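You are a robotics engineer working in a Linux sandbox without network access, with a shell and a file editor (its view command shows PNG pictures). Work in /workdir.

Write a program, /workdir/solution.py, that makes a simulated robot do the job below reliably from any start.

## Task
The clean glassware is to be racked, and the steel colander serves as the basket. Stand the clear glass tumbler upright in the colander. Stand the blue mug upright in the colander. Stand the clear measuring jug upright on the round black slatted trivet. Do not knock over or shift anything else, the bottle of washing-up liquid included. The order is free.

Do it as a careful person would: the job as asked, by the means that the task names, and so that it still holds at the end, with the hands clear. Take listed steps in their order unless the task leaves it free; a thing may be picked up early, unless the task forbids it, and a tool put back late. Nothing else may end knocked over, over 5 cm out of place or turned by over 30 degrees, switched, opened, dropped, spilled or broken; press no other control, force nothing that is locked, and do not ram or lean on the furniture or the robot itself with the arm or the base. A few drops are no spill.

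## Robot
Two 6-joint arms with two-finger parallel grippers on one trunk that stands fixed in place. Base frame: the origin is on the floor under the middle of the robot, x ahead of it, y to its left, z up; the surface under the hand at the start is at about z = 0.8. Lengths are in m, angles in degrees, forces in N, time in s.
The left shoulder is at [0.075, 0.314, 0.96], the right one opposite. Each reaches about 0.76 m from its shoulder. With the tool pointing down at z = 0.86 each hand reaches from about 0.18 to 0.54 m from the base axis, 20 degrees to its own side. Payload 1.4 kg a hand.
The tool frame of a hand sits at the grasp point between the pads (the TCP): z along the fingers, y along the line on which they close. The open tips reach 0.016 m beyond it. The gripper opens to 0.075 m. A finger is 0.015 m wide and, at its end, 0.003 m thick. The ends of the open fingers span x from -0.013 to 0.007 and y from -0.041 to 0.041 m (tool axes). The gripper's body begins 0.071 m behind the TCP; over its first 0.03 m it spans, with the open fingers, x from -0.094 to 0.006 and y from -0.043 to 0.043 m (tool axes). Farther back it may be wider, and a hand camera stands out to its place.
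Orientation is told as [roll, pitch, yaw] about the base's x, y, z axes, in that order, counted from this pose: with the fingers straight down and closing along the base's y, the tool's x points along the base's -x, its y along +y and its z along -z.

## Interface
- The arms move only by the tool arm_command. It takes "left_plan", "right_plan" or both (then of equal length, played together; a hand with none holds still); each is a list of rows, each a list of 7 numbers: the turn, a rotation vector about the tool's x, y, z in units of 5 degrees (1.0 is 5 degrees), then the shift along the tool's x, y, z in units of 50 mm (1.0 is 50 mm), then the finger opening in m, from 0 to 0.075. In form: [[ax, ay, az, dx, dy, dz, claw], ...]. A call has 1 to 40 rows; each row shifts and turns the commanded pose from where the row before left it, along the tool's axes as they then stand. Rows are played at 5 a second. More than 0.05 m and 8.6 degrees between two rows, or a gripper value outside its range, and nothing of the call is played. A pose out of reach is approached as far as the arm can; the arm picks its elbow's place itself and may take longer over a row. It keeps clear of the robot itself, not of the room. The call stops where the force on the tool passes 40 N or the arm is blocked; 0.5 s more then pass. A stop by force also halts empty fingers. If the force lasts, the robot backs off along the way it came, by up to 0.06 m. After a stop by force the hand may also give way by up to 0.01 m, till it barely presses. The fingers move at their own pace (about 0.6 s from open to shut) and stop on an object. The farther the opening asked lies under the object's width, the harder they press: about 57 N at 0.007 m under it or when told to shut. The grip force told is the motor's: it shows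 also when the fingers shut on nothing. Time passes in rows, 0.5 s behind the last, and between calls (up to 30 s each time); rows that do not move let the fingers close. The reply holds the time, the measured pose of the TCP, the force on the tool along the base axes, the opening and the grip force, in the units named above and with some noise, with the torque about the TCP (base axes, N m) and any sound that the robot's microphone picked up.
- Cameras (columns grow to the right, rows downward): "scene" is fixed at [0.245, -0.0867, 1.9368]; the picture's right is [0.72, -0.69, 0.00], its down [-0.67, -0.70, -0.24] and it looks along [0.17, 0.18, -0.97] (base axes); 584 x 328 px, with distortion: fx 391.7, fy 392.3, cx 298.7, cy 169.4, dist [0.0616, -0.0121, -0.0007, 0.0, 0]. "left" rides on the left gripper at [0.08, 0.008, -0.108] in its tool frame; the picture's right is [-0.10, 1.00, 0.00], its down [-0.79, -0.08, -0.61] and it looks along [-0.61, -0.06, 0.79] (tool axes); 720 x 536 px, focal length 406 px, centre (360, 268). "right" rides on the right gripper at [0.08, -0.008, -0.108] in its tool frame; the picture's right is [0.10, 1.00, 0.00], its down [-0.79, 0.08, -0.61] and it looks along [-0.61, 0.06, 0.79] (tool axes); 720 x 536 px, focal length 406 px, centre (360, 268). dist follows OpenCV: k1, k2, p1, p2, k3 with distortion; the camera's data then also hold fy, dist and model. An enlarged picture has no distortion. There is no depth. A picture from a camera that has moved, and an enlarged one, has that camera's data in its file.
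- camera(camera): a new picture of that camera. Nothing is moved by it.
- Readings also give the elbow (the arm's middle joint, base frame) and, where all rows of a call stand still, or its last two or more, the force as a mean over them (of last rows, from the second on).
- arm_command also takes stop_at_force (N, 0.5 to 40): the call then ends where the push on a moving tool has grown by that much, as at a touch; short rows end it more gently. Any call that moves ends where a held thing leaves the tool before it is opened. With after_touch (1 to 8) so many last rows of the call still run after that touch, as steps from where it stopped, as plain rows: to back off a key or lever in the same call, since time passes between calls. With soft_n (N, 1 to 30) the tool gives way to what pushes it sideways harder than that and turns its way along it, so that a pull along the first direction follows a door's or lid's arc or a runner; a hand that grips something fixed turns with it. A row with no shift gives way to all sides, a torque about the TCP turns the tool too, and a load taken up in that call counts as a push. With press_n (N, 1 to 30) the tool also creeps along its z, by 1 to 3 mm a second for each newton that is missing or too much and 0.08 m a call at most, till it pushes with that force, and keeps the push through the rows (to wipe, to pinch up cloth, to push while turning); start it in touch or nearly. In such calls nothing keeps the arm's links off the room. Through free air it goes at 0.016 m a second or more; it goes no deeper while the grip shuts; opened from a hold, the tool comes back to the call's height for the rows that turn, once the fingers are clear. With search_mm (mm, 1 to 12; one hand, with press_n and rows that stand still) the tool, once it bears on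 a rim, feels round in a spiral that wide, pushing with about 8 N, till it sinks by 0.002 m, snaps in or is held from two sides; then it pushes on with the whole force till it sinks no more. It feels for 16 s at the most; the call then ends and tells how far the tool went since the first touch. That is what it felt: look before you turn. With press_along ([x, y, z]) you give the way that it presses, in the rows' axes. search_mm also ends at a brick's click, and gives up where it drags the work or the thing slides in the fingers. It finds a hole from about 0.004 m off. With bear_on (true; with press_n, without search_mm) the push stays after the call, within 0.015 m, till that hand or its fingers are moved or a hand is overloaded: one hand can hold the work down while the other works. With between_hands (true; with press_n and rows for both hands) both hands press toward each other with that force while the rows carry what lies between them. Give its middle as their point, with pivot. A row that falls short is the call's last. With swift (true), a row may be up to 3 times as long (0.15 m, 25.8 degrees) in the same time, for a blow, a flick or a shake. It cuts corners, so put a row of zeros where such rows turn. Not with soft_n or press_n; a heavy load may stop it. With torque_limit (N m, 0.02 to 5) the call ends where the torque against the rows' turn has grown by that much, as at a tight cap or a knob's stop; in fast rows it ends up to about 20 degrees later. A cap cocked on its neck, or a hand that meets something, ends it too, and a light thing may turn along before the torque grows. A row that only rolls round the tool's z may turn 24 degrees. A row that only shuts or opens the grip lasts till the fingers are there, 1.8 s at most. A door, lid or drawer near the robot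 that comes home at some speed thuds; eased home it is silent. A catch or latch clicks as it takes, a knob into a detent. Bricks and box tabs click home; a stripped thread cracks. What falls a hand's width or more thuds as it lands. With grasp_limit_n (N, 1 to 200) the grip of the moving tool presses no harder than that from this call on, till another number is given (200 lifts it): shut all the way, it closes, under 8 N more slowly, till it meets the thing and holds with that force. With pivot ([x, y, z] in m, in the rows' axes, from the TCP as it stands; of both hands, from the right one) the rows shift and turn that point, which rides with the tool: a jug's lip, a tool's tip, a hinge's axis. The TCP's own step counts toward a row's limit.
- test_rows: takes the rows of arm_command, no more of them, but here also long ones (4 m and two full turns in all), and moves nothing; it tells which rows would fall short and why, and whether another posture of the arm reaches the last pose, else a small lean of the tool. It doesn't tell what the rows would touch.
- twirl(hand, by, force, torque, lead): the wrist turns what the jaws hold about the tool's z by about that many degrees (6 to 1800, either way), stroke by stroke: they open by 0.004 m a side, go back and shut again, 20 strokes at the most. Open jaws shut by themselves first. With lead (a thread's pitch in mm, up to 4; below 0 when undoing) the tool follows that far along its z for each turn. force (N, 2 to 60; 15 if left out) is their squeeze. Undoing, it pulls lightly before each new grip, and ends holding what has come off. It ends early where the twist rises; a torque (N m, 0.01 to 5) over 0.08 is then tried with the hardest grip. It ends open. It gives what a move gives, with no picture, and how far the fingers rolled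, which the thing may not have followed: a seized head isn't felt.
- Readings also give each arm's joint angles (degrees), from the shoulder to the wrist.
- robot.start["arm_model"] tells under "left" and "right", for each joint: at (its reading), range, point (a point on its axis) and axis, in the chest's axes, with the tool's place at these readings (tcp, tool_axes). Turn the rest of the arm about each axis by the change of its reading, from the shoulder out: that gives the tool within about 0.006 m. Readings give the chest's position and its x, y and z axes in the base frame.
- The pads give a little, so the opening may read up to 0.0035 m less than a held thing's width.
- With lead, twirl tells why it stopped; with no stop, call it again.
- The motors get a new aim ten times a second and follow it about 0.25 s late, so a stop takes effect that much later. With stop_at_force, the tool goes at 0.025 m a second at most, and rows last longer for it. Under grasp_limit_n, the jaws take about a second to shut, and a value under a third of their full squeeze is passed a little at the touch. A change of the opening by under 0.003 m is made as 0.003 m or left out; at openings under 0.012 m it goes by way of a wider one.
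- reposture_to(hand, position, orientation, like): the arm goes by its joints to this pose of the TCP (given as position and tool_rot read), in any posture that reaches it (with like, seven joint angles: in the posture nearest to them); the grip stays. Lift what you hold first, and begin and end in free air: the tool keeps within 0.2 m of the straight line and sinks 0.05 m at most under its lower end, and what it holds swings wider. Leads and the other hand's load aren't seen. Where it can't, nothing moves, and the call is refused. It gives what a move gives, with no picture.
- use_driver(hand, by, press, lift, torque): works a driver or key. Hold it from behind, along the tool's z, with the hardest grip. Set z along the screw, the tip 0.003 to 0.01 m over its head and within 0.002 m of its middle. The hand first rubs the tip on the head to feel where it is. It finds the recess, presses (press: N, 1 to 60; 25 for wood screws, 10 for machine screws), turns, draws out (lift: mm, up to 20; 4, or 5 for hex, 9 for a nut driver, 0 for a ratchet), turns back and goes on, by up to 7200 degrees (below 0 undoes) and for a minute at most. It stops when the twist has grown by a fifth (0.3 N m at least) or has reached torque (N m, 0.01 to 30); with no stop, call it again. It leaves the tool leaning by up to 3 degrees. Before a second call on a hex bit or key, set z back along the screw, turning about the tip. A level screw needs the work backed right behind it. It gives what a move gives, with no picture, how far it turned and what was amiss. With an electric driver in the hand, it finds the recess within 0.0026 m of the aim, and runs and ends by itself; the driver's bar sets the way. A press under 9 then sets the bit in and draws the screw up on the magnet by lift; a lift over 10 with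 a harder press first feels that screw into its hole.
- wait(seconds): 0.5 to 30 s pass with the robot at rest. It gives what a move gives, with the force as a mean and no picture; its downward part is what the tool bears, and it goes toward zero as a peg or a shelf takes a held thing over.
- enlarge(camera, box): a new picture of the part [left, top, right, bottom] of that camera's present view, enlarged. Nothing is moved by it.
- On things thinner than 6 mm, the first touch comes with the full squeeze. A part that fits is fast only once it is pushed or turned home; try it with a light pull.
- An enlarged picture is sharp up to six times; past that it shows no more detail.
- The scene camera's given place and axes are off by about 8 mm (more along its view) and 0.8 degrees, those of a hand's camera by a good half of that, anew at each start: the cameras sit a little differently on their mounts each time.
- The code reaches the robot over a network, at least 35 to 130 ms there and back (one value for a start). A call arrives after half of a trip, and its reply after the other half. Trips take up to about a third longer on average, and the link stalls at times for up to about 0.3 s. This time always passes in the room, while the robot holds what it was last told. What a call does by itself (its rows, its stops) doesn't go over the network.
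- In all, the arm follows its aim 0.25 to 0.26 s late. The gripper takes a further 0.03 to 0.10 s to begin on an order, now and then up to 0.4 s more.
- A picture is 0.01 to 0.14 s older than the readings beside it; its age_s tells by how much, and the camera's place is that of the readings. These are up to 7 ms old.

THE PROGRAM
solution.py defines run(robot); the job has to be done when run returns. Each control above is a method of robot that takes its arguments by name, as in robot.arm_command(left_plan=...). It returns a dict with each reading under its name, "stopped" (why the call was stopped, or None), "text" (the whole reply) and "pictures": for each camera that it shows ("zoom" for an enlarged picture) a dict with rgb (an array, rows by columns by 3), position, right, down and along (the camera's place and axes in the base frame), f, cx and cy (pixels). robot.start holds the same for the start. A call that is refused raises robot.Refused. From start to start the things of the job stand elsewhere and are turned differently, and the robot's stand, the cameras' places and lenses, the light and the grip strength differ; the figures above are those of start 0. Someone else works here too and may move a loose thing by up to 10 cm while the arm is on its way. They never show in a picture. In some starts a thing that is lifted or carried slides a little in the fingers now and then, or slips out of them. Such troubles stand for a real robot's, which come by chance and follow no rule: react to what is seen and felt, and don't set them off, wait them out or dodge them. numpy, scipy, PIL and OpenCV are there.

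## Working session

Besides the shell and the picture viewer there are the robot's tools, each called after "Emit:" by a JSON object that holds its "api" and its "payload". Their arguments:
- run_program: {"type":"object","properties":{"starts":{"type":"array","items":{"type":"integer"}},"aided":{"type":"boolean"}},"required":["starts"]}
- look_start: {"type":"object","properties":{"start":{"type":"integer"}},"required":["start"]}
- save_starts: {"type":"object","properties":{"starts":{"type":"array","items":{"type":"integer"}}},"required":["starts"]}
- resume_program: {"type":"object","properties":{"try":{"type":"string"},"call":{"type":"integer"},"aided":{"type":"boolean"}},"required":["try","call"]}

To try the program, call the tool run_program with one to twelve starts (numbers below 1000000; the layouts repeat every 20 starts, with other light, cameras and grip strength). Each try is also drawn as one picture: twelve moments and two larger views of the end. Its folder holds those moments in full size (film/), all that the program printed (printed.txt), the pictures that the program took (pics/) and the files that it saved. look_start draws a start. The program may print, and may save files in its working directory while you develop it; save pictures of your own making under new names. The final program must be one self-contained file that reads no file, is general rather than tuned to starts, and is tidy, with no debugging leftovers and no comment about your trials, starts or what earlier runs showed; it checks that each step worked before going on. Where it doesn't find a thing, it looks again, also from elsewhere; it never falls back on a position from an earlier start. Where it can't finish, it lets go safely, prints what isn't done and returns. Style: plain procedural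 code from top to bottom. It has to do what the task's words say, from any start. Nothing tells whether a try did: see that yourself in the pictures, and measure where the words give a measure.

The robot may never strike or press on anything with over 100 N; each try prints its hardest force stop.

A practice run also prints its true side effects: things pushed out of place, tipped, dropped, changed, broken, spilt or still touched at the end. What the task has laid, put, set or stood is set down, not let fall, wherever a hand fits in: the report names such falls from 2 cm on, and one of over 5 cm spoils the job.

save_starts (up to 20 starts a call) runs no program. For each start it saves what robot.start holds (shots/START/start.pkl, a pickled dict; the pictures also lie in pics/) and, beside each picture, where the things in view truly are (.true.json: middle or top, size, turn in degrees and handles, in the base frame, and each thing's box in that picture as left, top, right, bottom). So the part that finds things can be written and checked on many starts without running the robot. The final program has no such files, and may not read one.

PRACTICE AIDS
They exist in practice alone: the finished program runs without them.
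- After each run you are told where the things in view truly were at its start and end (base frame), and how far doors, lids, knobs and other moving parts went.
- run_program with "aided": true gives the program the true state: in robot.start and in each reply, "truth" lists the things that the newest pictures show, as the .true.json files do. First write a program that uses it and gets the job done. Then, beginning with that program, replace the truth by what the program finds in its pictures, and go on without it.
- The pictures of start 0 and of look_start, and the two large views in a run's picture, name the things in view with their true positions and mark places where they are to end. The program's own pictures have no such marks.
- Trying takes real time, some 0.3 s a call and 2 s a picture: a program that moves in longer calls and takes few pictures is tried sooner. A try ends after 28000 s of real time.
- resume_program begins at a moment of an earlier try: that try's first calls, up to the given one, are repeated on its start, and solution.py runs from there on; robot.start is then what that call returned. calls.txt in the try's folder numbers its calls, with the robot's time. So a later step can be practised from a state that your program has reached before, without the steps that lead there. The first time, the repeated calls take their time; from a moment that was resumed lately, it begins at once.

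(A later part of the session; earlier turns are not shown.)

```bash
cd /workdir; cat src/e_job.py
```

```text
# ---------------------------------------------------------------- taking and setting down

def rim_grip(name, heading, side, tilt, thing):
    """The pose that pinches a vessel's wall, on the hand's left (side 1) or right (side -1).

    Heading and tilt count as if the vessel stood upright.
    """
    back, front = np.tan(np.radians([tilt, WEDGE - tilt]))
    depth = PINCH_SPAN[name] / (back + front)
    point = side * (RADIUS[name] - 0.004) * unit(heading + 90) + depth * ((back - front) / 2 * unit(heading) - UP)
    axes, frame = facing(heading, tilt), tipped_to(thing["axis"])
    return thing["place"] + frame @ (point - axes @ WEDGE_POINT), frame @ axes


def wall_is_free(name, thing, heading, side):
    """Whether a pinch keeps off the handle and the spout."""
    off = abs(wrap(heading + 90 * side - thing["yaw"]))
    return {"tumbler": True, "mug": off > 55, "jug": 40 < off < 130}[name]


def handle_grip(place, heading, tilt):
    """The pose that holds the bar of a standing jug's handle from behind."""
    return place - 0.089 * unit(heading) - 0.06 * UP, facing(heading, tilt)


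def loop_grip(approach, twist, side, jug):
    """The pose that holds the bar of a lying jug's handle, with one finger between it and the wall."""
    along, closing = np.roll(unit(approach), 1), np.array([side, 0.0, 0.0])
    axes = frame_of(jug) @ turn(twist * UP) @ np.column_stack([np.cross(closing, along), closing, along])
    return jug["place"] + frame_of(jug) @ [0.094, 0, -0.06] - 0.009 * axes[:, 2], axes


def note_hold(arm, thing):
    """Keep the held thing's place and axes in the tool's frame."""
    arm["hold"] = true_axes(arm).T @ (thing["place"] - arm["place"]), true_axes(arm).T @ frame_of(thing)


def close_on(robot, arm, name, thing, pose, part):
    """Move the open fingers in, shut them, and check that they hold something as wide as that part."""
    go(robot, arm, [pose], 0.012)
    lag = np.linalg.norm(arm["place"] - pose[0])
    if lag > 0.024:
        raise Setback("the fingers met something on their way in")
    if lag > 0.005:
        go(robot, arm, [made_up(arm, pose, 0.01)], 0.008)
    opening, squeeze = arm["opening"], WALL_SQUEEZE[name] * (1 if slant(thing["axis"]) < 45 else 2)
    go(robot, arm, [], opening=0.0, grasp_limit_n=squeeze if part == "wall" else HANDLE_SQUEEZE)
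    if not WIDTHS[part][0] < arm["width"] < WIDTHS[part][1]:
        go(robot, arm, [], opening=opening)
        go(robot, arm, [(pose[0] - 0.04 * pose[1][:, 2], pose[1])], 0.015)
        raise Setback("the fingers got no proper hold")
    arm["held"], arm["part"] = name, part
    note_hold(arm, thing)


def take(robot, arm, name, thing, grip, part="wall"):
    """Take a vessel at the pose grip(vessel), once two close looks agree on its place. Returns it as last seen."""
    planned, level = thing["place"], slant(thing["axis"]) < 0.01
    place, axes = grip(thing)
    back = -axes[:, 2] if level or part == "bar" else 0.45 * thing["axis"] - 0.7 * axes[:, 2]
    back = back * (0.03 + RADIUS[name])
    travel(robot, arm, (place + 1.6 * back, axes), opening=0.04 if part == "wall" else 0.03)
    thing = look_at(hand_view(robot, arm), arm, name, thing, level)
    for _ in range(4):
        before = thing["place"]
        if apart(before, planned) > 0.045:
            break
        place, axes = grip(thing)
        go(robot, arm, [(place + back, axes)], 0.025)
        thing = look_at(hand_view(robot, arm), arm, name, thing, level, (0.04, 0.04, 0.013))
        if apart(thing["place"], before) < 0.006:
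            close_on(robot, arm, name, thing, grip(thing), part)
            return thing
    raise Setback(f"the {name} has been moved")


def check_hold(robot, arm):
    """See how the held vessel sits in the fingers now. Returns how far it has slid down and swung.

    The hand's camera sees a vessel that is held by its wall. Of one held by its handle, the
    scene camera tells the swing.
    """
    name, (offset, frame), axes, hand = arm["held"], arm["hold"], true_axes(arm), arm["place"]
    if arm["width"] < 0.002:
        raise Setback(f"the {name} has slipped out")
    before = thing_at(hand + axes @ offset, axes @ frame)
    lower = dict(before, place=before["place"] - 0.018 * UP)
    if arm["part"] == "wall":
        guesses = [swung(lower, turn(swing * axes[:, 1]), hand) for swing in range(-18, 19, 6)]
        seen = sight(hand_view(robot, arm), arm, name, guesses, (0.017, 0.017, 0.029))
    else:
        guesses = [swung(lower, turn(swing * axes[:, 1]), hand) for swing in range(-12, 67, 4)]
        fit = match(scene_around(robot, middle(name, before), 0.15), name, guesses, (0.029, 0.029, 0.025), 2.0)
        seen = swung(dict(before, score=fit["score"]), turn(np.degrees(np.cross(before["axis"], fit["axis"]))), hand)
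    if seen["score"] < 0.35:
        return 0.0, 0.0
    note_hold(arm, seen)
    return offset @ frame[:, 2] - (seen["place"] - hand) @ seen["axis"], slant((axes @ frame).T @ seen["axis"])


def standing_on(arm, foot, axes, axis=UP):
    """The hand pose, near the given axes, that stands the held vessel on a spot."""
    offset, frame = arm["hold"]
    axes = tipped_to(axis) @ tipped_to(axes @ frame[:, 2]).T @ axes
    return foot + HEIGHT[arm["held"]] * axis - axes @ offset, axes


def handiest_stand(arm, foot, axes, spins, obstacles):
    """The best such pose among some spins about the vertical; if the hand needs it, the vessel leans a little."""
    plans = []
    for spin, lean in product(spins, (0, 8, 16, 24)):
        upright = standing_on(arm, foot, turn(spin * UP) @ axes)[1]
        pose = standing_on(arm, foot, upright, turn(lean * unit(bearing(upright[:, 2]) + 90)) @ UP)
        plans.append((awkwardness(arm, pose, obstacles) + 0.4 * abs(spin) + 4 * lean, spin, lean, pose))
    return min(plans)[3]


def set_down(robot, arm, pose, early=0.03):
    """Lower the held thing till it rests, no more than so early; the soft arm then stops following."""
    above = pose[0] + (early + 0.02) * UP, pose[1]
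    go(robot, arm, [above], 0.015)
    aim, axes = made_up(arm, above, 0.008)
    heights = []
    for height in np.arange(above[0][2] - 0.01, pose[0][2] - 0.065, -0.008):
        go(robot, arm, [(at_height(aim, height), axes)], 0.009)
        heights.append(arm["place"][2])
        if len(heights) > 2 and heights[-3] - heights[-1] < 0.006 and heights[-1] > height + 0.006:
            if heights[-1] > pose[0][2] + early:
                raise Setback(f"the {arm['held']} came down on something too high")
            return
    raise Setback(f"the {arm['held']} found nothing to stand on")


def let_go(robot, arm, away=0.085 * UP):
    """Stop pressing, open, and draw the fingers away."""
    place, axes = arm["place"], true_axes(arm)
    go(robot, arm, [(place, axes)], 0.01)
    arm["held"] = None
    go(robot, arm, [], opening=0.06 if arm["part"] == "handle" else 0.032)
    go(robot, arm, [(place + away, axes)], 0.015)


def others_than(name, things):
    return {other: thing for other, thing in things.items() if other != name}


def free_spot(name, spot, others):
    """A place on the counter, at or beside the spot, that keeps a vessel off the other things."""
    places = at_height(spot, COUNTER) + np.array([[0, 0, 0], [0, 0.05, 0], [0, -0.05, 0], [0, 0.1, 0], [0, 0.15, 0]])
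    room = np.full(len(places), 0.03)
    for other, thing in others.items():
        room = np.minimum(room, apart(places, middle(other, thing)) - RADIUS[other] - RADIUS[name])
    return places[room.argmax()]


def stand_on_counter(robot, arm, spot, things):
    """Stand the held vessel on the counter at about the spot, however it sits in the fingers."""
    check_hold(robot, arm)
    others = others_than(arm["held"], things)
    foot = free_spot(arm["held"], spot, others)
    place, axes = handiest_stand(arm, foot, true_axes(arm), range(-180, 180, 10), others)
    travel(robot, arm, (place + 0.08 * UP, axes), 0.025)
    check_hold(robot, arm)
    place, axes = handiest_stand(arm, foot, axes, [0], others)
    set_down(robot, arm, (place, axes), 0.05)
    let_go(robot, arm, 0.06 * UP - 0.03 * axes[:, 2] if arm["part"] == "wall" else -0.07 * axes[:, 2])


def stand_up(robot, arm, name, spot, things):
    """Take a vessel that has tipped over by its wall, or the jug by its handle, and stand it on the counter."""
    others, plans = others_than(name, things), []
    thing = look_at(view_from_above(robot, arm, middle(name, things[name])), arm, name, things[name], False)
    grips = [(partial(rim_grip, name, heading, side, tilt), "wall", abs(tilt - WEDGE / 2))
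             for heading, side, tilt in product(range(0, 360, 15), (1, -1), range(-20, 61, 10))
             if wall_is_free(name, thing, heading, side)]
    if name == "jug":
        grips += [(partial(loop_grip, approach + lean, twist, side), "bar", abs(lean) + 2 * abs(twist) - 100)
                  for approach, lean, twist, side in product((0, 180), range(-40, 41, 10), range(-30, 31, 10), (1, -1))]
    standing = {"place": at_height(spot, COUNTER + HEIGHT[name]), "axis": UP}
    for grip, part, cost in grips:
        place, axes = grip(thing)
        poses = (place + 0.006 * UP, axes), (place - 0.07 * axes[:, 2], axes)
        if min(clearance(pose, others) for pose in poses) > (-0.01 if part == "bar" else 0.003):
            if lean_into_reach(arm, place, wrist_angles(arm, place, axes))[0] < 5:
                cost += slant(-axes[:, 2]) + max(awkwardness(arm, pose, others) for pose in poses)
                stood = [turn(spin * UP) @ tipped_to(thing["axis"]).T for spin in range(0, 360, 30)]
                cost += min(awkwardness(arm, (standing["place"] + by @ (place - thing["place"]), by @ axes), others)
                            for by in stood)
                plans.append((cost, len(plans), grip, part))
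    if not plans:
        raise Setback(f"the {name} lies where the hand can't get at it")
    take(robot, arm, name, thing, *min(plans)[2:])
    go(robot, arm, [(at_height(arm["place"], TRAVEL_HEIGHT - 0.02), true_axes(arm))], 0.02)
    stand_on_counter(robot, arm, spot, things)


def clear_hand(robot, arm, spots, things):
    """Stand whatever is still held on the counter, at the last right where the hand is, and park the arm."""
    for last in (False, False, True, True):
        try:
            if arm["held"] and arm["width"] > 0.002 and not last:
                stand_on_counter(robot, arm, spots[arm["held"]], things)
            elif arm["held"] and arm["width"] > 0.002:
                set_down(robot, arm, (at_height(arm["place"], COUNTER + 0.06), true_axes(arm)), arm["place"][2] - COUNTER - 0.05)
                let_go(robot, arm)
            arm["held"] = None
            park(robot, arm)
            return
        except (Setback, robot.Refused) as setback:
            print(f"{arm['hand']} hand: {setback}")
    raise Setback(f"the {arm['hand']} hand can't get clear")


# ---------------------------------------------------------------- the jug

def turn_jug(robot, arm, goals, things):
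    """Lift the jug a little by its wall and stand it as one of the goals asks: cost, shift and yaw."""
    jug, others, plans = things["jug"], others_than("jug", things), []
    for (cost, shift, yaw), twist, side, tilt in product(goals, range(-110, 111, 10), (1, -1), (12, 22, 32)):
        heading, by = outward(arm, jug["place"]) + twist, wrap(yaw - jug["yaw"])
        if wall_is_free("jug", jug, heading, side) and abs(twist + by) < 111:
            stations = [(heading + done * by, jug["place"] + done * shift + 0.01 * UP) for done in (0, 0.5, 1)]
            poses = [rim_grip("jug", way, side, tilt, dict(jug, place=place)) for way, place in stations]
            cost = 0.6 * cost + max(awkwardness(arm, pose, others) for pose in poses) + 0.3 * tilt
            plans.append((cost, len(plans), heading, side, tilt, by, shift))
    if not plans:
        raise Setback("no grip turns the jug's handle toward the arm")
    heading, side, tilt, by, shift = min(plans)[2:]
    jug = take(robot, arm, "jug", jug, partial(rim_grip, "jug", heading, side, tilt))

    lifted = jug["place"] + 0.07 * UP
    pivot = lifted + shift
    if "colander" in others:
        colander = others["colander"]["place"]
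        pivot = pivot + max(0, 0.28 - apart(pivot, colander)) * unit(bearing(pivot - colander))
    stations = [(lifted, 0)] + [(pivot, done) for done in np.linspace(0, 1, int(abs(by) / 7) + 2)]
    stations += [(lifted + shift, 1), (jug["place"] + shift, 1)]
    way = [rim_grip("jug", heading + done * by, side, tilt, dict(jug, place=place)) for place, done in stations]
    go(robot, arm, way[:1], 0.015)
    go(robot, arm, way[1:-1])
    check_hold(robot, arm)
    set_down(robot, arm, standing_on(arm, jug["place"] + shift - HEIGHT["jug"] * UP, way[-1][1]))
    let_go(robot, arm)


def rack_jug(robot, arm, spot, things):
    """Carry the jug to the trivet by its handle. Returns False if it had to be turned for that instead."""
    jug, trivet, others = things["jug"], things["trivet"], others_than("jug", things)
    racked = trivet["place"] + (HEIGHT["jug"] + 0.01) * UP
    _, heading, tilt = min((awkwardness(arm, handle_grip(racked, heading, tilt), others) + 2 * tilt, heading, tilt)
                           for heading in outward(arm, racked) + np.arange(-10, 36, 5) for tilt in range(40, 62, 3))
    goals, to_spot = [], at_height(spot - jug["place"], 0)
    for part, askew in product((0, 0.5, 1) if np.linalg.norm(to_spot) > 0.02 else (0,), range(-15, 61, 15)):
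        place = jug["place"] + part * to_spot
        way = outward(arm, place) + askew
        goals.append((awkwardness(arm, handle_grip(place, way, tilt), others), part * to_spot, way + 180))
    handiest = min(goal[0] for goal in goals)
    if awkwardness(arm, handle_grip(jug["place"], jug["yaw"] + 180, tilt), others) > max(85, handiest + 35):
        turn_jug(robot, arm, goals, things)
        return False

    above = jug["place"] + 0.09 * unit(jug["yaw"]) + 0.075 * UP
    travel(robot, arm, (above, facing(jug["yaw"] + 180, 20)), opening=0.065)
    seen = look_at(hand_view(robot, arm), arm, "jug", jug)
    place, axes = handle_grip(seen["place"], seen["yaw"] + 180, tilt)
    back = 0.03 * unit(seen["yaw"])
    go(robot, arm, [(place + back + 0.08 * UP, axes), (place + back + 0.03 * UP, axes)])
    if np.linalg.norm(moved_by(robot, "jug", jug)) > 0.008:
        raise Setback("the jug has been moved")
    close_on(robot, arm, "jug", seen, (place, axes), "handle")
    go(robot, arm, [(at_height(place, TRAVEL_HEIGHT - 0.02), axes)], 0.015)

    # The hand's and the scene camera's views of the jug differ about as their views of the trivet do.
    # The jug lands a little short, since the arm springs forward as the trivet takes the weight.
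    foot = trivet["place"] + seen["place"] - jug["place"] - 0.008 * unit(heading)
    place, axes = standing_on(arm, foot, facing(heading, tilt))
    go(robot, arm, [(at_height(place - 0.02 * unit(heading), TRAVEL_HEIGHT - 0.03), axes)], 0.02)
    foot = foot + moved_by(robot, "trivet", trivet)
    if check_hold(robot, arm)[1] > 28:
        raise Setback("the jug has swung in the fingers")
    set_down(robot, arm, handiest_stand(arm, foot, axes, [0], others), 0.05)
    let_go(robot, arm, 0.08 * UP - 0.04 * unit(heading))
    return True


# ---------------------------------------------------------------- the mug and the tumbler

def handle_in_way(yaw, free_side):
    """A cost for a mug's handle that points at the tumbler's spot or at the colander's near wall."""
    return 3 * max(0, abs(abs(wrap(yaw - free_side)) - 105) - 20)


def drop_risk(pinched_side):
    """A cost for the side of a pinch. What slips falls that way: best along the counter, not over its edge."""
    return 0.35 * abs(wrap(pinched_side - 80)) + 60 * max(0, -unit(pinched_side)[0])


def rack_cup(robot, arm, name, things):
    """Stand the mug or the tumbler in the colander.

    Its flat floor takes only one of them: the first goes to the floor's edge, and the second
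    close beside it, where the bowl's slope and the first one hold it upright.
    """
    thing, others, skew = things[name], others_than(name, things), arm["skew"]
    floor = things["colander"]["place"] - COLANDER_DEPTH * UP
    partner = "mug" if name == "tumbler" else "tumbler"
    second, out = is_home(partner, things), outward(arm, floor)
    free_side = out + 135
    foot, axis = floor - 0.023 * unit(free_side), UP
    if second:
        neighbour = middle(partner, things[partner])
        free_side = bearing(floor + 0.004 * unit(free_side) - neighbour)
        foot = neighbour + 0.08 * unit(free_side)
        raised = max(0, apart(foot, floor) - 0.025)
        foot = at_height(foot, floor[2] + raised)
        if raised > 0.01:  # the slope will push the foot toward the neighbour
            axis = turn(3 * unit(free_side - 90)) @ UP

    plans, standing = [], {"place": foot + HEIGHT[name] * UP, "axis": UP}
    for side, tilt in product((1, -1), (20, 24, 29, 35)):
        picks = [(awkwardness(arm, rim_grip(name, heading, side, tilt, thing), others), heading)
                 for heading in outward(arm, thing["place"]) + np.arange(-80, 81, 10)
                 if wall_is_free(name, thing, heading, side)]
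        puts = [(awkwardness(arm, rim_grip(name, heading, side, tilt, standing), {}), heading)
                for heading in out + np.arange(-90, 91, 10)
                if not second or abs(wrap(heading + 90 * side - free_side)) < 80]
        for (pick_cost, pick), (put_cost, put) in product(picks, puts):
            in_way = handle_in_way(thing["yaw"] + put - pick, free_side) if name == "mug" else 0
            cost = pick_cost + drop_risk(pick + 90 * side) + 2 * put_cost + in_way + 4 * tilt
            plans.append((cost, side, tilt, pick, put))
    _, side, tilt, pick, put = min(plans)

    take(robot, arm, name, thing, partial(rim_grip, name, pick, side, tilt))
    over_rim = floor[2] + COLANDER_DEPTH + 0.055
    go(robot, arm, [(at_height(arm["place"], over_rim + 0.065), true_axes(arm))], 0.02)
    if check_hold(robot, arm)[0] > 0.022:
        raise Setback(f"the {name} has slid to the fingertips")
    arm["skew"] = skew
    go(robot, arm, [standing_on(arm, at_height(foot, over_rim), facing(put, tilt))], 0.025)
    shift = moved_by(robot, "colander", things["colander"])
    foot = foot + shift
    go(robot, arm, [standing_on(arm, at_height(foot, over_rim - 0.02), facing(put, tilt), axis)], 0.02)
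    check_hold(robot, arm)
    if second:
        expected = dict(things[partner], place=things[partner]["place"] + shift)
        seen = sight(hand_view(robot, arm), arm, partner, [expected], (0.017, 0.017, 0.017))
        if seen["score"] > 0.6:
            foot = foot + seen["place"] - expected["place"]
    set_down(robot, arm, standing_on(arm, foot, facing(put, tilt), axis))
    let_go(robot, arm)


# ---------------------------------------------------------------- the job

def is_racked(name, things):
    return is_home(name, things) and slant(things[name]["axis"]) < UPRIGHT


def nearest_arm(arms, names, things):
    return min(arms, key=lambda arm: sum(apart(MOUNT[arm["hand"]], things[n]["place"]) for n in names if n in things))


def work_on(robot, arms, name, spots, things):
    """Take the next step with a vessel. Returns True if it was set down where it belongs."""
    arm = nearest_arm(arms, (name, HOME[name]), things)
    if slant(things[name]["axis"]) > UPRIGHT:
        stand_up(robot, arm, name, spots[name], things)
        return False
    if name == "jug":
        return rack_jug(robot, arm, spots[name], things)
    rack_cup(robot, arm, name, things)
    return True


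def run(robot):
    arms = [new_arm(robot, hand) for hand in MOUNT]
    tries, placed = dict.fromkeys(HOME, 0), dict.fromkeys(HOME, False)
    things, spots, first = {}, {}, {}
    try:
        for _ in range(3 * TRIES):
            for arm in arms:
                clear_hand(robot, arm, spots, things)
            things = survey(robot, first)
            try:
                for name in RADIUS:
                    if name not in things and tries.get(name, 0) < TRIES:
                        search_by_hand(robot, arms, name, things)
                for name in HOME:
                    if name in things and HOME[name] in things:
                        spots.setdefault(name, middle(name, things[name]))
                    else:
                        tries[name] += TRIES // 2 + 1
                if "colander" in things and (placed["jug"] or tries["jug"] >= TRIES):
                    look_into_colander(robot, arms[0], things)
                open_names = [name for name in HOME if tries[name] < TRIES and not (placed[name] and is_racked(name, things))]
                if not open_names:
                    break
                name = open_names[0]
                if name in things and HOME[name] in things:
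                    tries[name], placed[name] = tries[name] + 1, False
                    placed[name] = work_on(robot, arms, name, spots, things)
            except (Setback, robot.Refused) as setback:
                print(f"Setback: {setback}")
        for arm in arms:
            clear_hand(robot, arm, spots, things)
    except (Setback, robot.Refused) as setback:
        print(f"Giving up: {setback}")
    for name, home in HOME.items():
        if not is_racked(name, things):
            print(f"Not done: the {name} is not seen standing at the {home}.")
```

```bash
cd /workdir; cat src/b_see.py src/d_find.py
```

```text
# ---------------------------------------------------------------- pictures

def project(view, points):
    """Pixel places of points in a picture without distortion."""
    ray = (points - view["position"]) @ np.array([view["right"], view["down"], view["along"]]).T
    return view["f"] * ray[..., :2] / np.maximum(ray[..., 2:], 0.01) + [view["cx"], view["cy"]]


def with_edges(picture):
    """Add each pixel's edge direction (angle doubled), scaled so that faint edges count too."""
    image = cv2.GaussianBlur(np.sqrt(picture["rgb"].astype(np.float32) + 4), (0, 0), 0.8)
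    gx, gy = cv2.Sobel(image, -1, 1, 0), cv2.Sobel(image, -1, 0, 1)
    strength = np.sqrt((gx * gx + gy * gy).sum(2) + 1e-6)
    level = cv2.GaussianBlur(strength, (0, 0), 3) + 1.5 * np.median(strength)
    edges = np.dstack([(gy * gy - gx * gx).sum(2), -2 * (gx * gy).sum(2)])
    return dict(picture, edges=edges / (strength * level)[..., None])


def changes(view, earlier):
    """A picture with only those edges that aren't among its camera's earlier ones, all about as strong."""
    now, before = view["edges"], cv2.GaussianBlur(earlier, (0, 0), 0.7)
    strength = np.linalg.norm(now, axis=2, keepdims=True) + 1e-6
    old = (now * before).sum(2, keepdims=True) / strength ** 2
    return dict(view, edges=1.15 * now / np.maximum(strength, 0.75) * np.clip(1.25 - 1.5 * old, 0, 1), blurred={})


def stitch(tiles, size):
    """Join enlarged parts of one camera's view; the first tile is the top left one."""
    whole = dict(tiles[0], rgb=np.zeros((size[1], size[0], 3), np.uint8),
                 edges=np.zeros((size[1], size[0], 2), np.float32))
    for tile in tiles:
        scale = whole["f"] / tile["f"]
        shift = [whole[key] - 0.5 - scale * (tile[key] - 0.5) for key in ("cx", "cy")]
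        for key in ("rgb", "edges"):
            cv2.warpAffine(tile[key], np.column_stack([scale * np.eye(2), shift]), size, whole[key],
                           borderMode=cv2.BORDER_TRANSPARENT)
    return whole


def ring(radius, z=0.0, count=48, span=180):
    return np.array([radius * unit(a) + z * UP for a in np.linspace(-span, span, count + 1)])


def outline(name, eye=None):
    """A thing's edges as short strokes in its own axes: its rings, and more if the eye's place is given."""
    radius, foot = RADIUS[name], 0.004 - HEIGHT[name]
    lines = [ring(radius)]
    if name == "colander":
        lines += [ring(0.1105, 0, 20)]
    elif name == "trivet":
        lines += [ring(0.081, 0, 30)]
    elif name != "mug":
        lines += [ring(FOOT_RADIUS[name], foot, 22)]
    if eye is not None and name in FOOT_RADIUS and np.hypot(*eye[:2]) > max(1.3 * radius, 0.5 * abs(eye[2])):
        half = np.degrees(np.arccos(radius / np.hypot(*eye[:2])))
        for flank in (unit(bearing(eye) - half), unit(bearing(eye) + half)):
            lines += [np.linspace(radius * flank, FOOT_RADIUS[name] * flank + foot * UP, 15) + 0.0004 * flank]
        if name == "mug":  # it hides the far half of an end that faces away
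            to_eye = turn(bearing(eye) * UP).T
            lines += [ring(FOOT_RADIUS[name], foot, 14, half) @ to_eye]
            if eye[2] < 0:
                lines[0] = ring(radius, 0, 24, half) @ to_eye
            if eye[2] < -HEIGHT[name]:
                lines[-1] = ring(0.033, -HEIGHT[name], 38)
    if eye is not None and name == "tumbler":
        lines += [0.932 * line for line in lines]
    if eye is not None and name == "jug":
        lines[0] = ring(radius, 0, 40, 135)
        for side in (-1, 1):
            spout = np.linspace([-0.0417, side * 0.0417, 0], [-0.0695, side * 0.008, 0], 8)
            strap = np.linspace([0.06, side * 0.0108, -0.012], [0.088, side * 0.0108, -0.012], 9)
            bar = np.linspace([0.096, side * 0.0105, -0.025], [0.093, side * 0.0095, -0.1], 7)
            lines += [spout, strap, bar]
    return np.concatenate([np.stack([line[:-1], line[1:]], 1) for line in lines])


def outline_from(view, name, thing):
    return outline(name, frame_of(thing).T @ (view["position"] - thing["place"]))


def softened(view, place, length):
    """The picture's edges, blurred by the given length at that place."""
    pixels = max(round(4 * length * view["f"] / np.linalg.norm(place - view["position"])) / 4, 0.5)
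    blurred = view.setdefault("blurred", {})
    if pixels not in blurred:
        blurred[pixels] = cv2.GaussianBlur(view["edges"], (0, 0), pixels)
    return blurred[pixels]


def support(view, edges, strokes, places, axes=np.eye(3)):
    """How well the edges run along an outline, for each of many poses of it."""
    lens = np.array([view["right"], view["down"], view["along"]])
    offsets = ((places - view["position"]) @ lens.T).astype(np.float32)[..., None]
    ends = [(lens @ axes @ strokes[:, end].T).astype(np.float32) + offsets for end in (0, 1)]
    first, last = [view["f"] * ray[:, :2] / np.maximum(ray[:, 2:], 0.01) for ray in ends]
    middle, (dx, dy) = (first + last - 1) / 2, (last - first).swapaxes(0, 1)
    seen = cv2.remap(edges, middle[:, 0] + view["cx"], middle[:, 1] + view["cy"], cv2.INTER_LINEAR)
    along = seen[..., 0] * (dx * dx - dy * dy) + seen[..., 1] * 2 * dx * dy
    return (along / (dx * dx + dy * dy + 1e-9)).mean(1)


def likely_poses(view, strokes, guess, spread, count, step=0.004):
    """The best separate matches of an outline on a grid that spreads out from a guess."""
    axes = [m + step * np.arange(-int(s / step), int(s / step) + 1) for m, s in zip(guess["place"], spread)]
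    places = np.stack(np.meshgrid(*axes), -1).reshape(-1, 3)
    edges, frame = softened(view, guess["place"], step / 2), frame_of(guess)
    scores = np.concatenate([support(view, edges, strokes, places[i:i + 500], frame)
                             for i in range(0, len(places), 500)])
    best = []
    for _ in range(count):
        best.append(dict(guess, place=places[scores.argmax()], score=scores.max()))
        scores[apart(places, best[-1]["place"]) < 0.015] = -np.inf
    return best


def refine(view, strokes, thing, rise, lean):
    """Fit an outline closely; rise and lean say how free its height and its tilt are."""
    chance, frame = np.random.default_rng(0), frame_of(thing)
    mean = np.array([*thing["place"], 0, 0, 0])
    variance = np.diag(np.square([0.003, 0.003, rise, lean, lean, 3]))
    for blur in (0.002, 0.0012, 0.0008, 0.0005):
        edges = softened(view, thing["place"], blur)
        for _ in range(4):
            poses = chance.multivariate_normal(mean, variance, 300, check_valid="ignore")
            scores = support(view, edges, strokes, poses[:, :3], frame @ turn(poses[:, 3:]))
            best = poses[np.argsort(-scores)[:40]]
            variance = (best - mean).T @ (best - mean) / len(best)
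            mean = best.mean(0)
    return dict(thing_at(mean[:3], frame @ turn(mean[3:])), score=scores.max())


def best_of(fits, count):
    return sorted(fits, key=lambda fit: -fit["score"])[:count]


def match(view, name, guesses, spread, lean):
    """The best fit of a thing within the spread about any of the guesses."""
    rough = [pose for guess in guesses for pose in likely_poses(view, outline_from(view, name, guess), guess, spread, 3)]
    fits = [refine(view, outline_from(view, name, pose), pose, min(spread[2], 0.003), lean) for pose in best_of(rough, 3)]
    return best_of(fits, 1)[0]


def colours(view, points):
    """The colours at rows of points, with the picture's colour cast taken out."""
    sample = view["rgb"][::8, ::8].reshape(-1, 3) + 6.0
    cast = np.median(sample / sample.mean(1, keepdims=True), 0)
    pixels = (project(view, points) - 0.5).astype(np.float32)
    return np.moveaxis((cv2.remap(view["rgb"], pixels, None, cv2.INTER_LINEAR) + 6.0) / cast, -1, 0)


def is_blue(view, points):
    red, green, blue = colours(view, points)
    return (blue > 1.2 * red) & (blue > 1.22 * green)


# ---------------------------------------------------------------- finding the things

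def enlarged(robot, box):
    return with_edges(robot.enlarge(camera="scene", box=[int(edge) for edge in box])["pictures"]["zoom"])


def hand_view(robot, arm):
    return with_edges(robot.camera(camera=arm["hand"])["pictures"][arm["hand"]])


def view_from_above(robot, arm, place):
    out = outward(arm, place)
    travel(robot, arm, (at_height(place - 0.1 * unit(out), 1.025), facing(out, 20)), opening=0.075)
    return hand_view(robot, arm)


def is_home(name, things):
    """Whether a vessel is at its trivet or colander, upright or not."""
    if name not in things or HOME[name] not in things:
        return False
    return apart(middle(name, things[name]), things[HOME[name]]["place"]) < (0.04 if name == "jug" else 0.09)


def could_be(view, name, thing, things):
    """Tell a thing from other round ones by where it is and by its colours: none is green or yellow."""
    place = middle(name, thing)
    if min(apart(place, mount) for mount in MOUNT.values()) > (0.88 if name in ("jug", "trivet") else 0.7):
        return False
    for other in things.keys() - {name, HOME.get(name)}:
        if apart(place, middle(other, things[other])) < RADIUS[other] + 0.02:
            return False
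    centre = thing["place"] if slant(thing["axis"]) < 45 else place
    red, green, blue = colours(view, centre + [ring(RADIUS[name] * part) for part in np.linspace(0.15, 0.85, 6)])
    if np.mean((green > 0.75 * red) & (green > 1.6 * blue)) > 0.2:
        return False
    return name != "mug" or is_blue(view, centre + [ring(radius) for radius in np.arange(0.036, 0.073, 0.003)]).mean() > 0.035


def with_handle(view, name, thing, rise, lean):
    """Add the way that the handle points."""
    yaws = np.arange(-180.0, 180, 3)
    frames = tipped_to(thing["axis"]) @ turn(yaws[:, None] * UP)
    if name == "mug":
        handle = np.array([[0.05, 0, -0.012], [0.057, 0, -0.012], [0.066, 0, -0.025], [0.07, 0, -0.025], [0.072, 0, -0.045]])
        blue = is_blue(view, thing["place"] + handle @ frames.swapaxes(1, 2)).sum(1)
        eye = (view["position"] - thing["place"]) / np.linalg.norm(view["position"] - thing["place"])
        blue = blue * (0.5 + abs(frames[:, :, 1] @ eye))  # blue counts more where the body isn't behind it
        return dict(thing, yaw=yaws[sum(np.roll(blue, k) for k in range(-2, 3)).argmax()])
    if name == "jug":
        scores = support(view, softened(view, thing["place"], 0.001), outline(name, UP), thing["place"][None], frames)
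        thing = dict(thing, yaw=yaws[scores.argmax()])
        return dict(refine(view, outline_from(view, name, thing), thing, rise, lean), score=thing["score"])
    return thing


def right_way_round(view, mug):
    """A lying mug, upended if need be: its mouth shows white, its underside dull."""
    frame, ray = frame_of(mug), view["position"] - middle("mug", mug)
    if abs(ray @ mug["axis"]) < HEIGHT["mug"] / 2 + 0.1 * np.linalg.norm(ray):
        return mug
    mouth_in_view = ray @ mug["axis"] > 0
    end = mug["place"] if mouth_in_view else upended("mug", mug)["place"]
    red, _, blue = colours(view, [centre + ring(0.02) @ frame.T for centre in (end, middle("mug", mug))])
    return mug if mouth_in_view == (np.median(red[0]) > 0.72 * np.median(blue[1])) else upended("mug", mug)


def find_standing(view, name, things, centre, spread, lean=0.0):
    """Search a picture for an upright thing, on the counter or where it belongs. None if it isn't there."""
    strokes, fits, rise = outline(name), [], min(spread[2], 0.003)
    guess = {"place": at_height(centre, COUNTER + HEIGHT[name]), "axis": UP, "yaw": 0.0}
    for thing in likely_poses(view, strokes, guess, spread, 8):
        home = things.get(HOME.get(name))
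        if home and not rise and apart(thing["place"], home["place"]) < RADIUS[HOME[name]]:
            ray = view["position"] - thing["place"]
            thing["place"] = thing["place"] + ray * RAISED[name] / ray[2]
        if could_be(view, name, thing, things):
            fits.append(refine(view, strokes, thing, rise, lean))
    fits = [fit for fit in best_of(fits, 1) if fit["score"] > LEAST_SCORE[name]]
    return with_handle(view, name, fits[0], rise, lean) if fits else None


def find_fallen(view, name, things):
    """Search the scene for a vessel that may also lie on the counter, or lean or lie in the colander."""
    areas = [([0.47, y, COUNTER + RADIUS[name] - 0.003], [0.27, 0.22, 0], 87) for y in (-0.25, 0.17, 0.59)]
    if "colander" in things and name != "jug":
        areas += [(things["colander"]["place"] - 0.05 * UP, [0.06, 0.06, 0], tip) for tip in range(10, 111, 10)]
    rough, handle_sides = [], (-27, -153) if name == "jug" else (0,)
    for (centre, spread, tip), way, side in product(areas, range(0, 360, 10), handle_sides):
        upright = {"place": centre + HEIGHT[name] / 2 * UP, "axis": UP, "yaw": way + side}
        guess = swung(upright, turn(tip * unit(way)), centre)
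        rough += likely_poses(view, outline_from(view, name, guess)[::2], guess, spread, 2, 0.005)
    rough = best_of([thing for thing in best_of(rough, 300) if could_be(view, name, thing, things)], 20)
    rough += [things[name]] if name in things else []
    fits = [refine(view, outline_from(view, name, thing), thing, 0.0, 4.0) for thing in rough]
    fits = [fit for fit in best_of(fits, 1) if fit["score"] > LEAST_SCORE["jug"] and slant(fit["axis"]) > UPRIGHT]
    if fits and name == "mug":
        return with_handle(view, name, right_way_round(view, fits[0]), 0.0, 2.0)
    return fits[0] if fits else None


def survey(robot, first):
    """All things that the scene camera shows; its first edges are kept, to tell later what has changed."""
    tiles = [enlarged(robot, [x, y, x + 200, y + 112]) for x in (0, 192, 384) for y in (0, 108, 216)]
    view, things = stitch(tiles, (1752, 984)), {}
    for name in RADIUS:
        thing = find_standing(view, name, things, [0.55, 0.1], [0.36, 0.64, 0])
        if thing:
            things[name] = dict(thing, surveyed=thing)
        if first and name in HOME and (not thing or thing["score"] < 1.4 * LEAST_SCORE[name]):
            thing = find_fallen(changes(view, first["edges"]), name, things)
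            if thing:
                things[name] = thing
    first.setdefault("edges", view["edges"])
    return things


def scene_around(robot, place, reach):
    """An enlarged part of the scene camera's view."""
    scene = robot.camera(camera="scene")["pictures"]["scene"]
    half = reach * scene["f"] / np.linalg.norm(place - scene["position"])
    centre = np.clip(project(scene, place), half, np.array(scene["rgb"].shape[1::-1]) - half)
    return enlarged(robot, [*(centre - half), *(centre + half)])


def moved_by(robot, name, thing):
    """How far the scene camera now shows a thing from where it was surveyed."""
    if "surveyed" not in thing:
        return np.zeros(3)
    before = thing["surveyed"]
    now = match(scene_around(robot, before["place"], RADIUS[name] + 0.1), name, [before], [0.12, 0.12, 0], 0.0)
    return now["place"] - before["place"] if now["score"] > LEAST_SCORE[name] else np.zeros(3)


def sight(view, arm, name, guesses, spread):
    """A thing as a hand camera shows it near one of the guesses, with the arm's skew taken out."""
    skew, hand = arm["skew"], arm["place"]
    seen = match(view, name, [swung(guess, skew, hand) for guess in guesses], spread, 2.0)
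    if name == "mug" and slant(seen["axis"]) > 60 and not arm["held"]:
        seen = right_way_round(view, seen)
    return {**guesses[0], **swung(seen, skew.T, hand)}


def look_at(view, arm, name, thing, level=True, spread=(0.04, 0.04, 0.025)):
    """Sight a thing that must be there. If it stands level, learn from it how skew the hand is."""
    guesses = [thing]
    if not level:
        guesses += [swung(thing, turn(frame_of(thing) @ unit(way) * tip), middle(name, thing))
                    for tip, step in ((9, 60), (19, 30)) for way in range(0, 360, step)]
    if name == "tumbler" and slant(thing["axis"]) > 60:
        guesses += [upended(name, guess) for guess in guesses]
    if name == "jug" and not level:
        guesses += [swung(thing, turn(roll * thing["axis"]), thing["place"]) for roll in (-20, -10, 10, 20)]
    seen = sight(view, arm, name, guesses, spread)
    if seen["score"] < LEAST_SCORE[name] or level and slant(arm["skew"] @ seen["axis"]) > 12:
        raise Setback(f"the {name} isn't where it was seen before")
    if level:
        arm["skew"] = tipped_to(arm["skew"] @ seen["axis"])
        seen = dict(swung(seen, tipped_to(seen["axis"]).T, arm["place"]), axis=UP)
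    return seen


def search_by_hand(robot, arms, name, things):
    """Add a thing that the scene camera doesn't show, looking over the counter with the hand cameras."""
    for arm in arms:
        for distance, heading in ((0.4, 20), (0.4, -8), (0.4, -36), (0.6, -25), (0.55, 5)):
            centre = MOUNT[arm["hand"]] + distance * unit(heading if arm["hand"] == "left" else -heading)
            view = view_from_above(robot, arm, centre)
            thing = find_standing(view, name, things, centre, [0.18, 0.18, 0.02], 2.0)
            if thing and slant(thing["axis"]) < 10:
                arm["skew"] = tipped_to(thing["axis"])
                thing = sight(view, arm, name, [swung(thing, arm["skew"].T, arm["place"])], (0.01, 0.01, 0.01))
                if thing["score"] > LEAST_SCORE[name] and abs(thing["place"][2] - COUNTER - HEIGHT[name]) < 0.025:
                    things[name] = dict(thing, axis=UP)
                    break
        park(robot, arm)
        if name in things:
            return


def look_into_colander(robot, arm, things):
    """See the colander from close by, and how the vessels in it stand."""
    inside = [name for name in ("mug", "tumbler") if is_home(name, things)]
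    before = things["colander"]
    view = view_from_above(robot, arm, before["place"])
    things["colander"] = look_at(view, arm, "colander", before)
    for name in inside:
        expected = dict(things[name], place=things[name]["place"] + things["colander"]["place"] - before["place"])
        things[name] = look_at(view, arm, name, expected, False, (0.017, 0.017, 0.033))
```

```bash
cd /workdir; cat dev/tr.sh; cat dev/wrap.py; ls runs/016_start62; cat runs/016_start62/printed.txt | head -40; wc -l runs/016_start62/trace.txt
```

```text
#!/bin/sh
# compact trace: tr.sh run from to
awk -v a=$2 -v b=$3 '/^[0-9]/{n=$1} n>=a&&n<=b' /workdir/runs/$1/trace.txt | sed 's/  */ /g; s/\[ /[/g; s/ \]/]/g; s/\b0\././g; s/slant .0@0 //' | awk '{if($1=="sight"){p=$0;next} if(p!=""&&$1!="look_at")print p; p=""; print}' | cut -c1-${4:-170}


# ================================================================ development wrapper
import pickle, sys, time, copy, traceback
LOG, TR, OUT = [], {}, []
np.set_printoptions(precision=3, suppress=True, linewidth=200)
def say(*a): OUT.append(' '.join(str(x) for x in a))
def tname(n): return 'measuring jug' if n == 'jug' else n
def tplace(n):
    t = TR.get(tname(n))
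    if not t: return np.full(3, np.nan)
    return np.array(t['centre']) - {'mug': 0.019, 'jug': 0.0145}.get(n, 0) * unit(t['yaw']) + HEIGHT[n] / 2 * UP
def tline():
    return ' '.join(f"{n[:3]}{tplace(n)}t{TR[tname(n)]['tilt']}" for n in CUR if tname(n) in TR)
CUR = []
class Spy:
    def __init__(s, robot):
        s.r = robot; s.Refused = robot.Refused; s.start = robot.start; s.n = 0; s.note('start', {}, robot.start)
    def note(s, name, k, r):
        TR.update({t['name']: t for t in r.get('truth', [])})
        keep = dict(r); keep['pictures'] = {c: dict(p, rgb=cv2.imencode('.png', p['rgb'], [cv2.IMWRITE_PNG_COMPRESSION, 1])[1]) for c, p in r.get('pictures', {}).items()}
        LOG.append((name, keep))
    def __getattr__(s, name):
        def call(**k):
            r = getattr(s.r, name)(**k); s.n += 1; s.note(name, k, r)
            if name == 'arm_command':
                h = 'left' if 'left_plan' in k else 'right'
                f = sys._getframe(1)
                while f.f_code.co_name in ('go', 'travel', 'play'): f = f.f_back
                g = sys._getframe(1).f_locals.get('planned', {}).get('aim', [np.zeros(3)])[0]
                say(f"{s.n} t{r['time_s']:.0f} {f.f_code.co_name} {h[0]}{len(k[h+'_plan'])}", np.array(r[h + '_position']), 'e', np.round((r[h + '_position'] - g) * 1000).astype(int), np.round(r[h + '_tool_rot']).astype(int), 'F', np.round(r[h + '_force']).astype(int), 'w', r[h + '_width'], tline(), r['stopped'] or '', *[f'{a}: {b}' for a, b in r.items() if 'sound' in a or 'hear' in a or 'reach' in a])
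            return r
        return call
def spy(fn, text):
    f = globals()[fn]
    def g(*a, **k):
        before = copy.deepcopy([x for x in a if not isinstance(x, Spy) and not (isinstance(x, dict) and ('rgb' in x or 'edges' in x))])
        r = f(*a, **k); LOG.append(('fn ' + fn, {'args': before, 'out': copy.deepcopy(r)})); say('   ', fn, text(a, r)); return r
    globals()[fn] = g
def fit_text(n, r): return f"{n} {r['place']} err {np.round((r['place'] - tplace(n)) * 1000)} slant {slant(r['axis']):.1f}@{bearing(r['axis']):.0f} yaw {r['yaw']:.0f} s {r['score']:.2f}"
spy('sight', lambda a, r: fit_text(a[2], r))
spy('look_at', lambda a, r: fit_text(a[2], r) + f" skew {slant(a[1]['skew'][:, 2]):.1f}@{bearing(a[1]['skew'][:, 2]):.0f}")
spy('survey', lambda a, r: ' | '.join(f"{n[:3]} {t['place']} {t['score']:.2f}" + (f" TIP{slant(t['axis']):.0f}@{bearing(t['axis']):.0f}" if slant(t['axis']) > 1 else '') + (f" y{t['yaw']:.0f}" if n in ('mug', 'jug') else '') for n, t in r.items()))
spy('moved_by', lambda a, r: f"{a[1]} {r}")
_work, _run = work_on, run
def work_on(robot, arms, name, *a):
    CUR[:] = [name] + (['mug'] if name == 'tumbler' else []); say('== work', name); return _work(robot, arms, name, *a)
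spy('check_hold', lambda a, r: f"{a[1]['held']} slid {r[0]*1000:.0f} swung {r[1]:.0f} depth {a[1]['hold'][0] @ a[1]['hold'][1][:, 2] * 1000:.0f}")
_print = print
def print(*a): say('!!', *a); _print(*a)
def run(robot):
    s = Spy(robot)
    try:
        _run(s)
    except BaseException:
        say(traceback.format_exc()); raise
    finally:
        if TR:
            CUR[:] = HOME
            print('END', ' '.join(f"{n} off {apart(tplace(n), tplace(HOME[n])):.3f} z {tplace(n)[2]-HEIGHT[n]:.3f} tilt {TR[tname(n)]['tilt']};" for n in HOME if tname(n) in TR), f"m-t {apart(tplace('mug'), tplace('tumbler')):.3f}")
        open('trace.txt', 'w').write('\n'.join(OUT) + '\n')
        pickle.dump(LOG, open('log.pkl', 'wb'))
calls.txt
film
film.png
log.pkl
pics
printed.txt
solution.py
trace.txt
Setback: the jug has been moved
Setback: stopped in row 10 (right hand): the held thing left the tool; the commanded pose is now the measured one
Setback: the jug has been moved
Setback: the jug has been moved
Setback: the jug has been moved
Setback: the jug has been moved
Setback: the arm fell short
right hand: the mug came down on something too high
Not done: the jug is not seen standing at the trivet.
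END jug off 0.498 z 0.779 tilt 40; mug off 0.043 z 0.844 tilt 4; tumbler off 0.031 z 0.826 tilt 7; m-t 0.074
263 runs/016_start62/trace.txt
```

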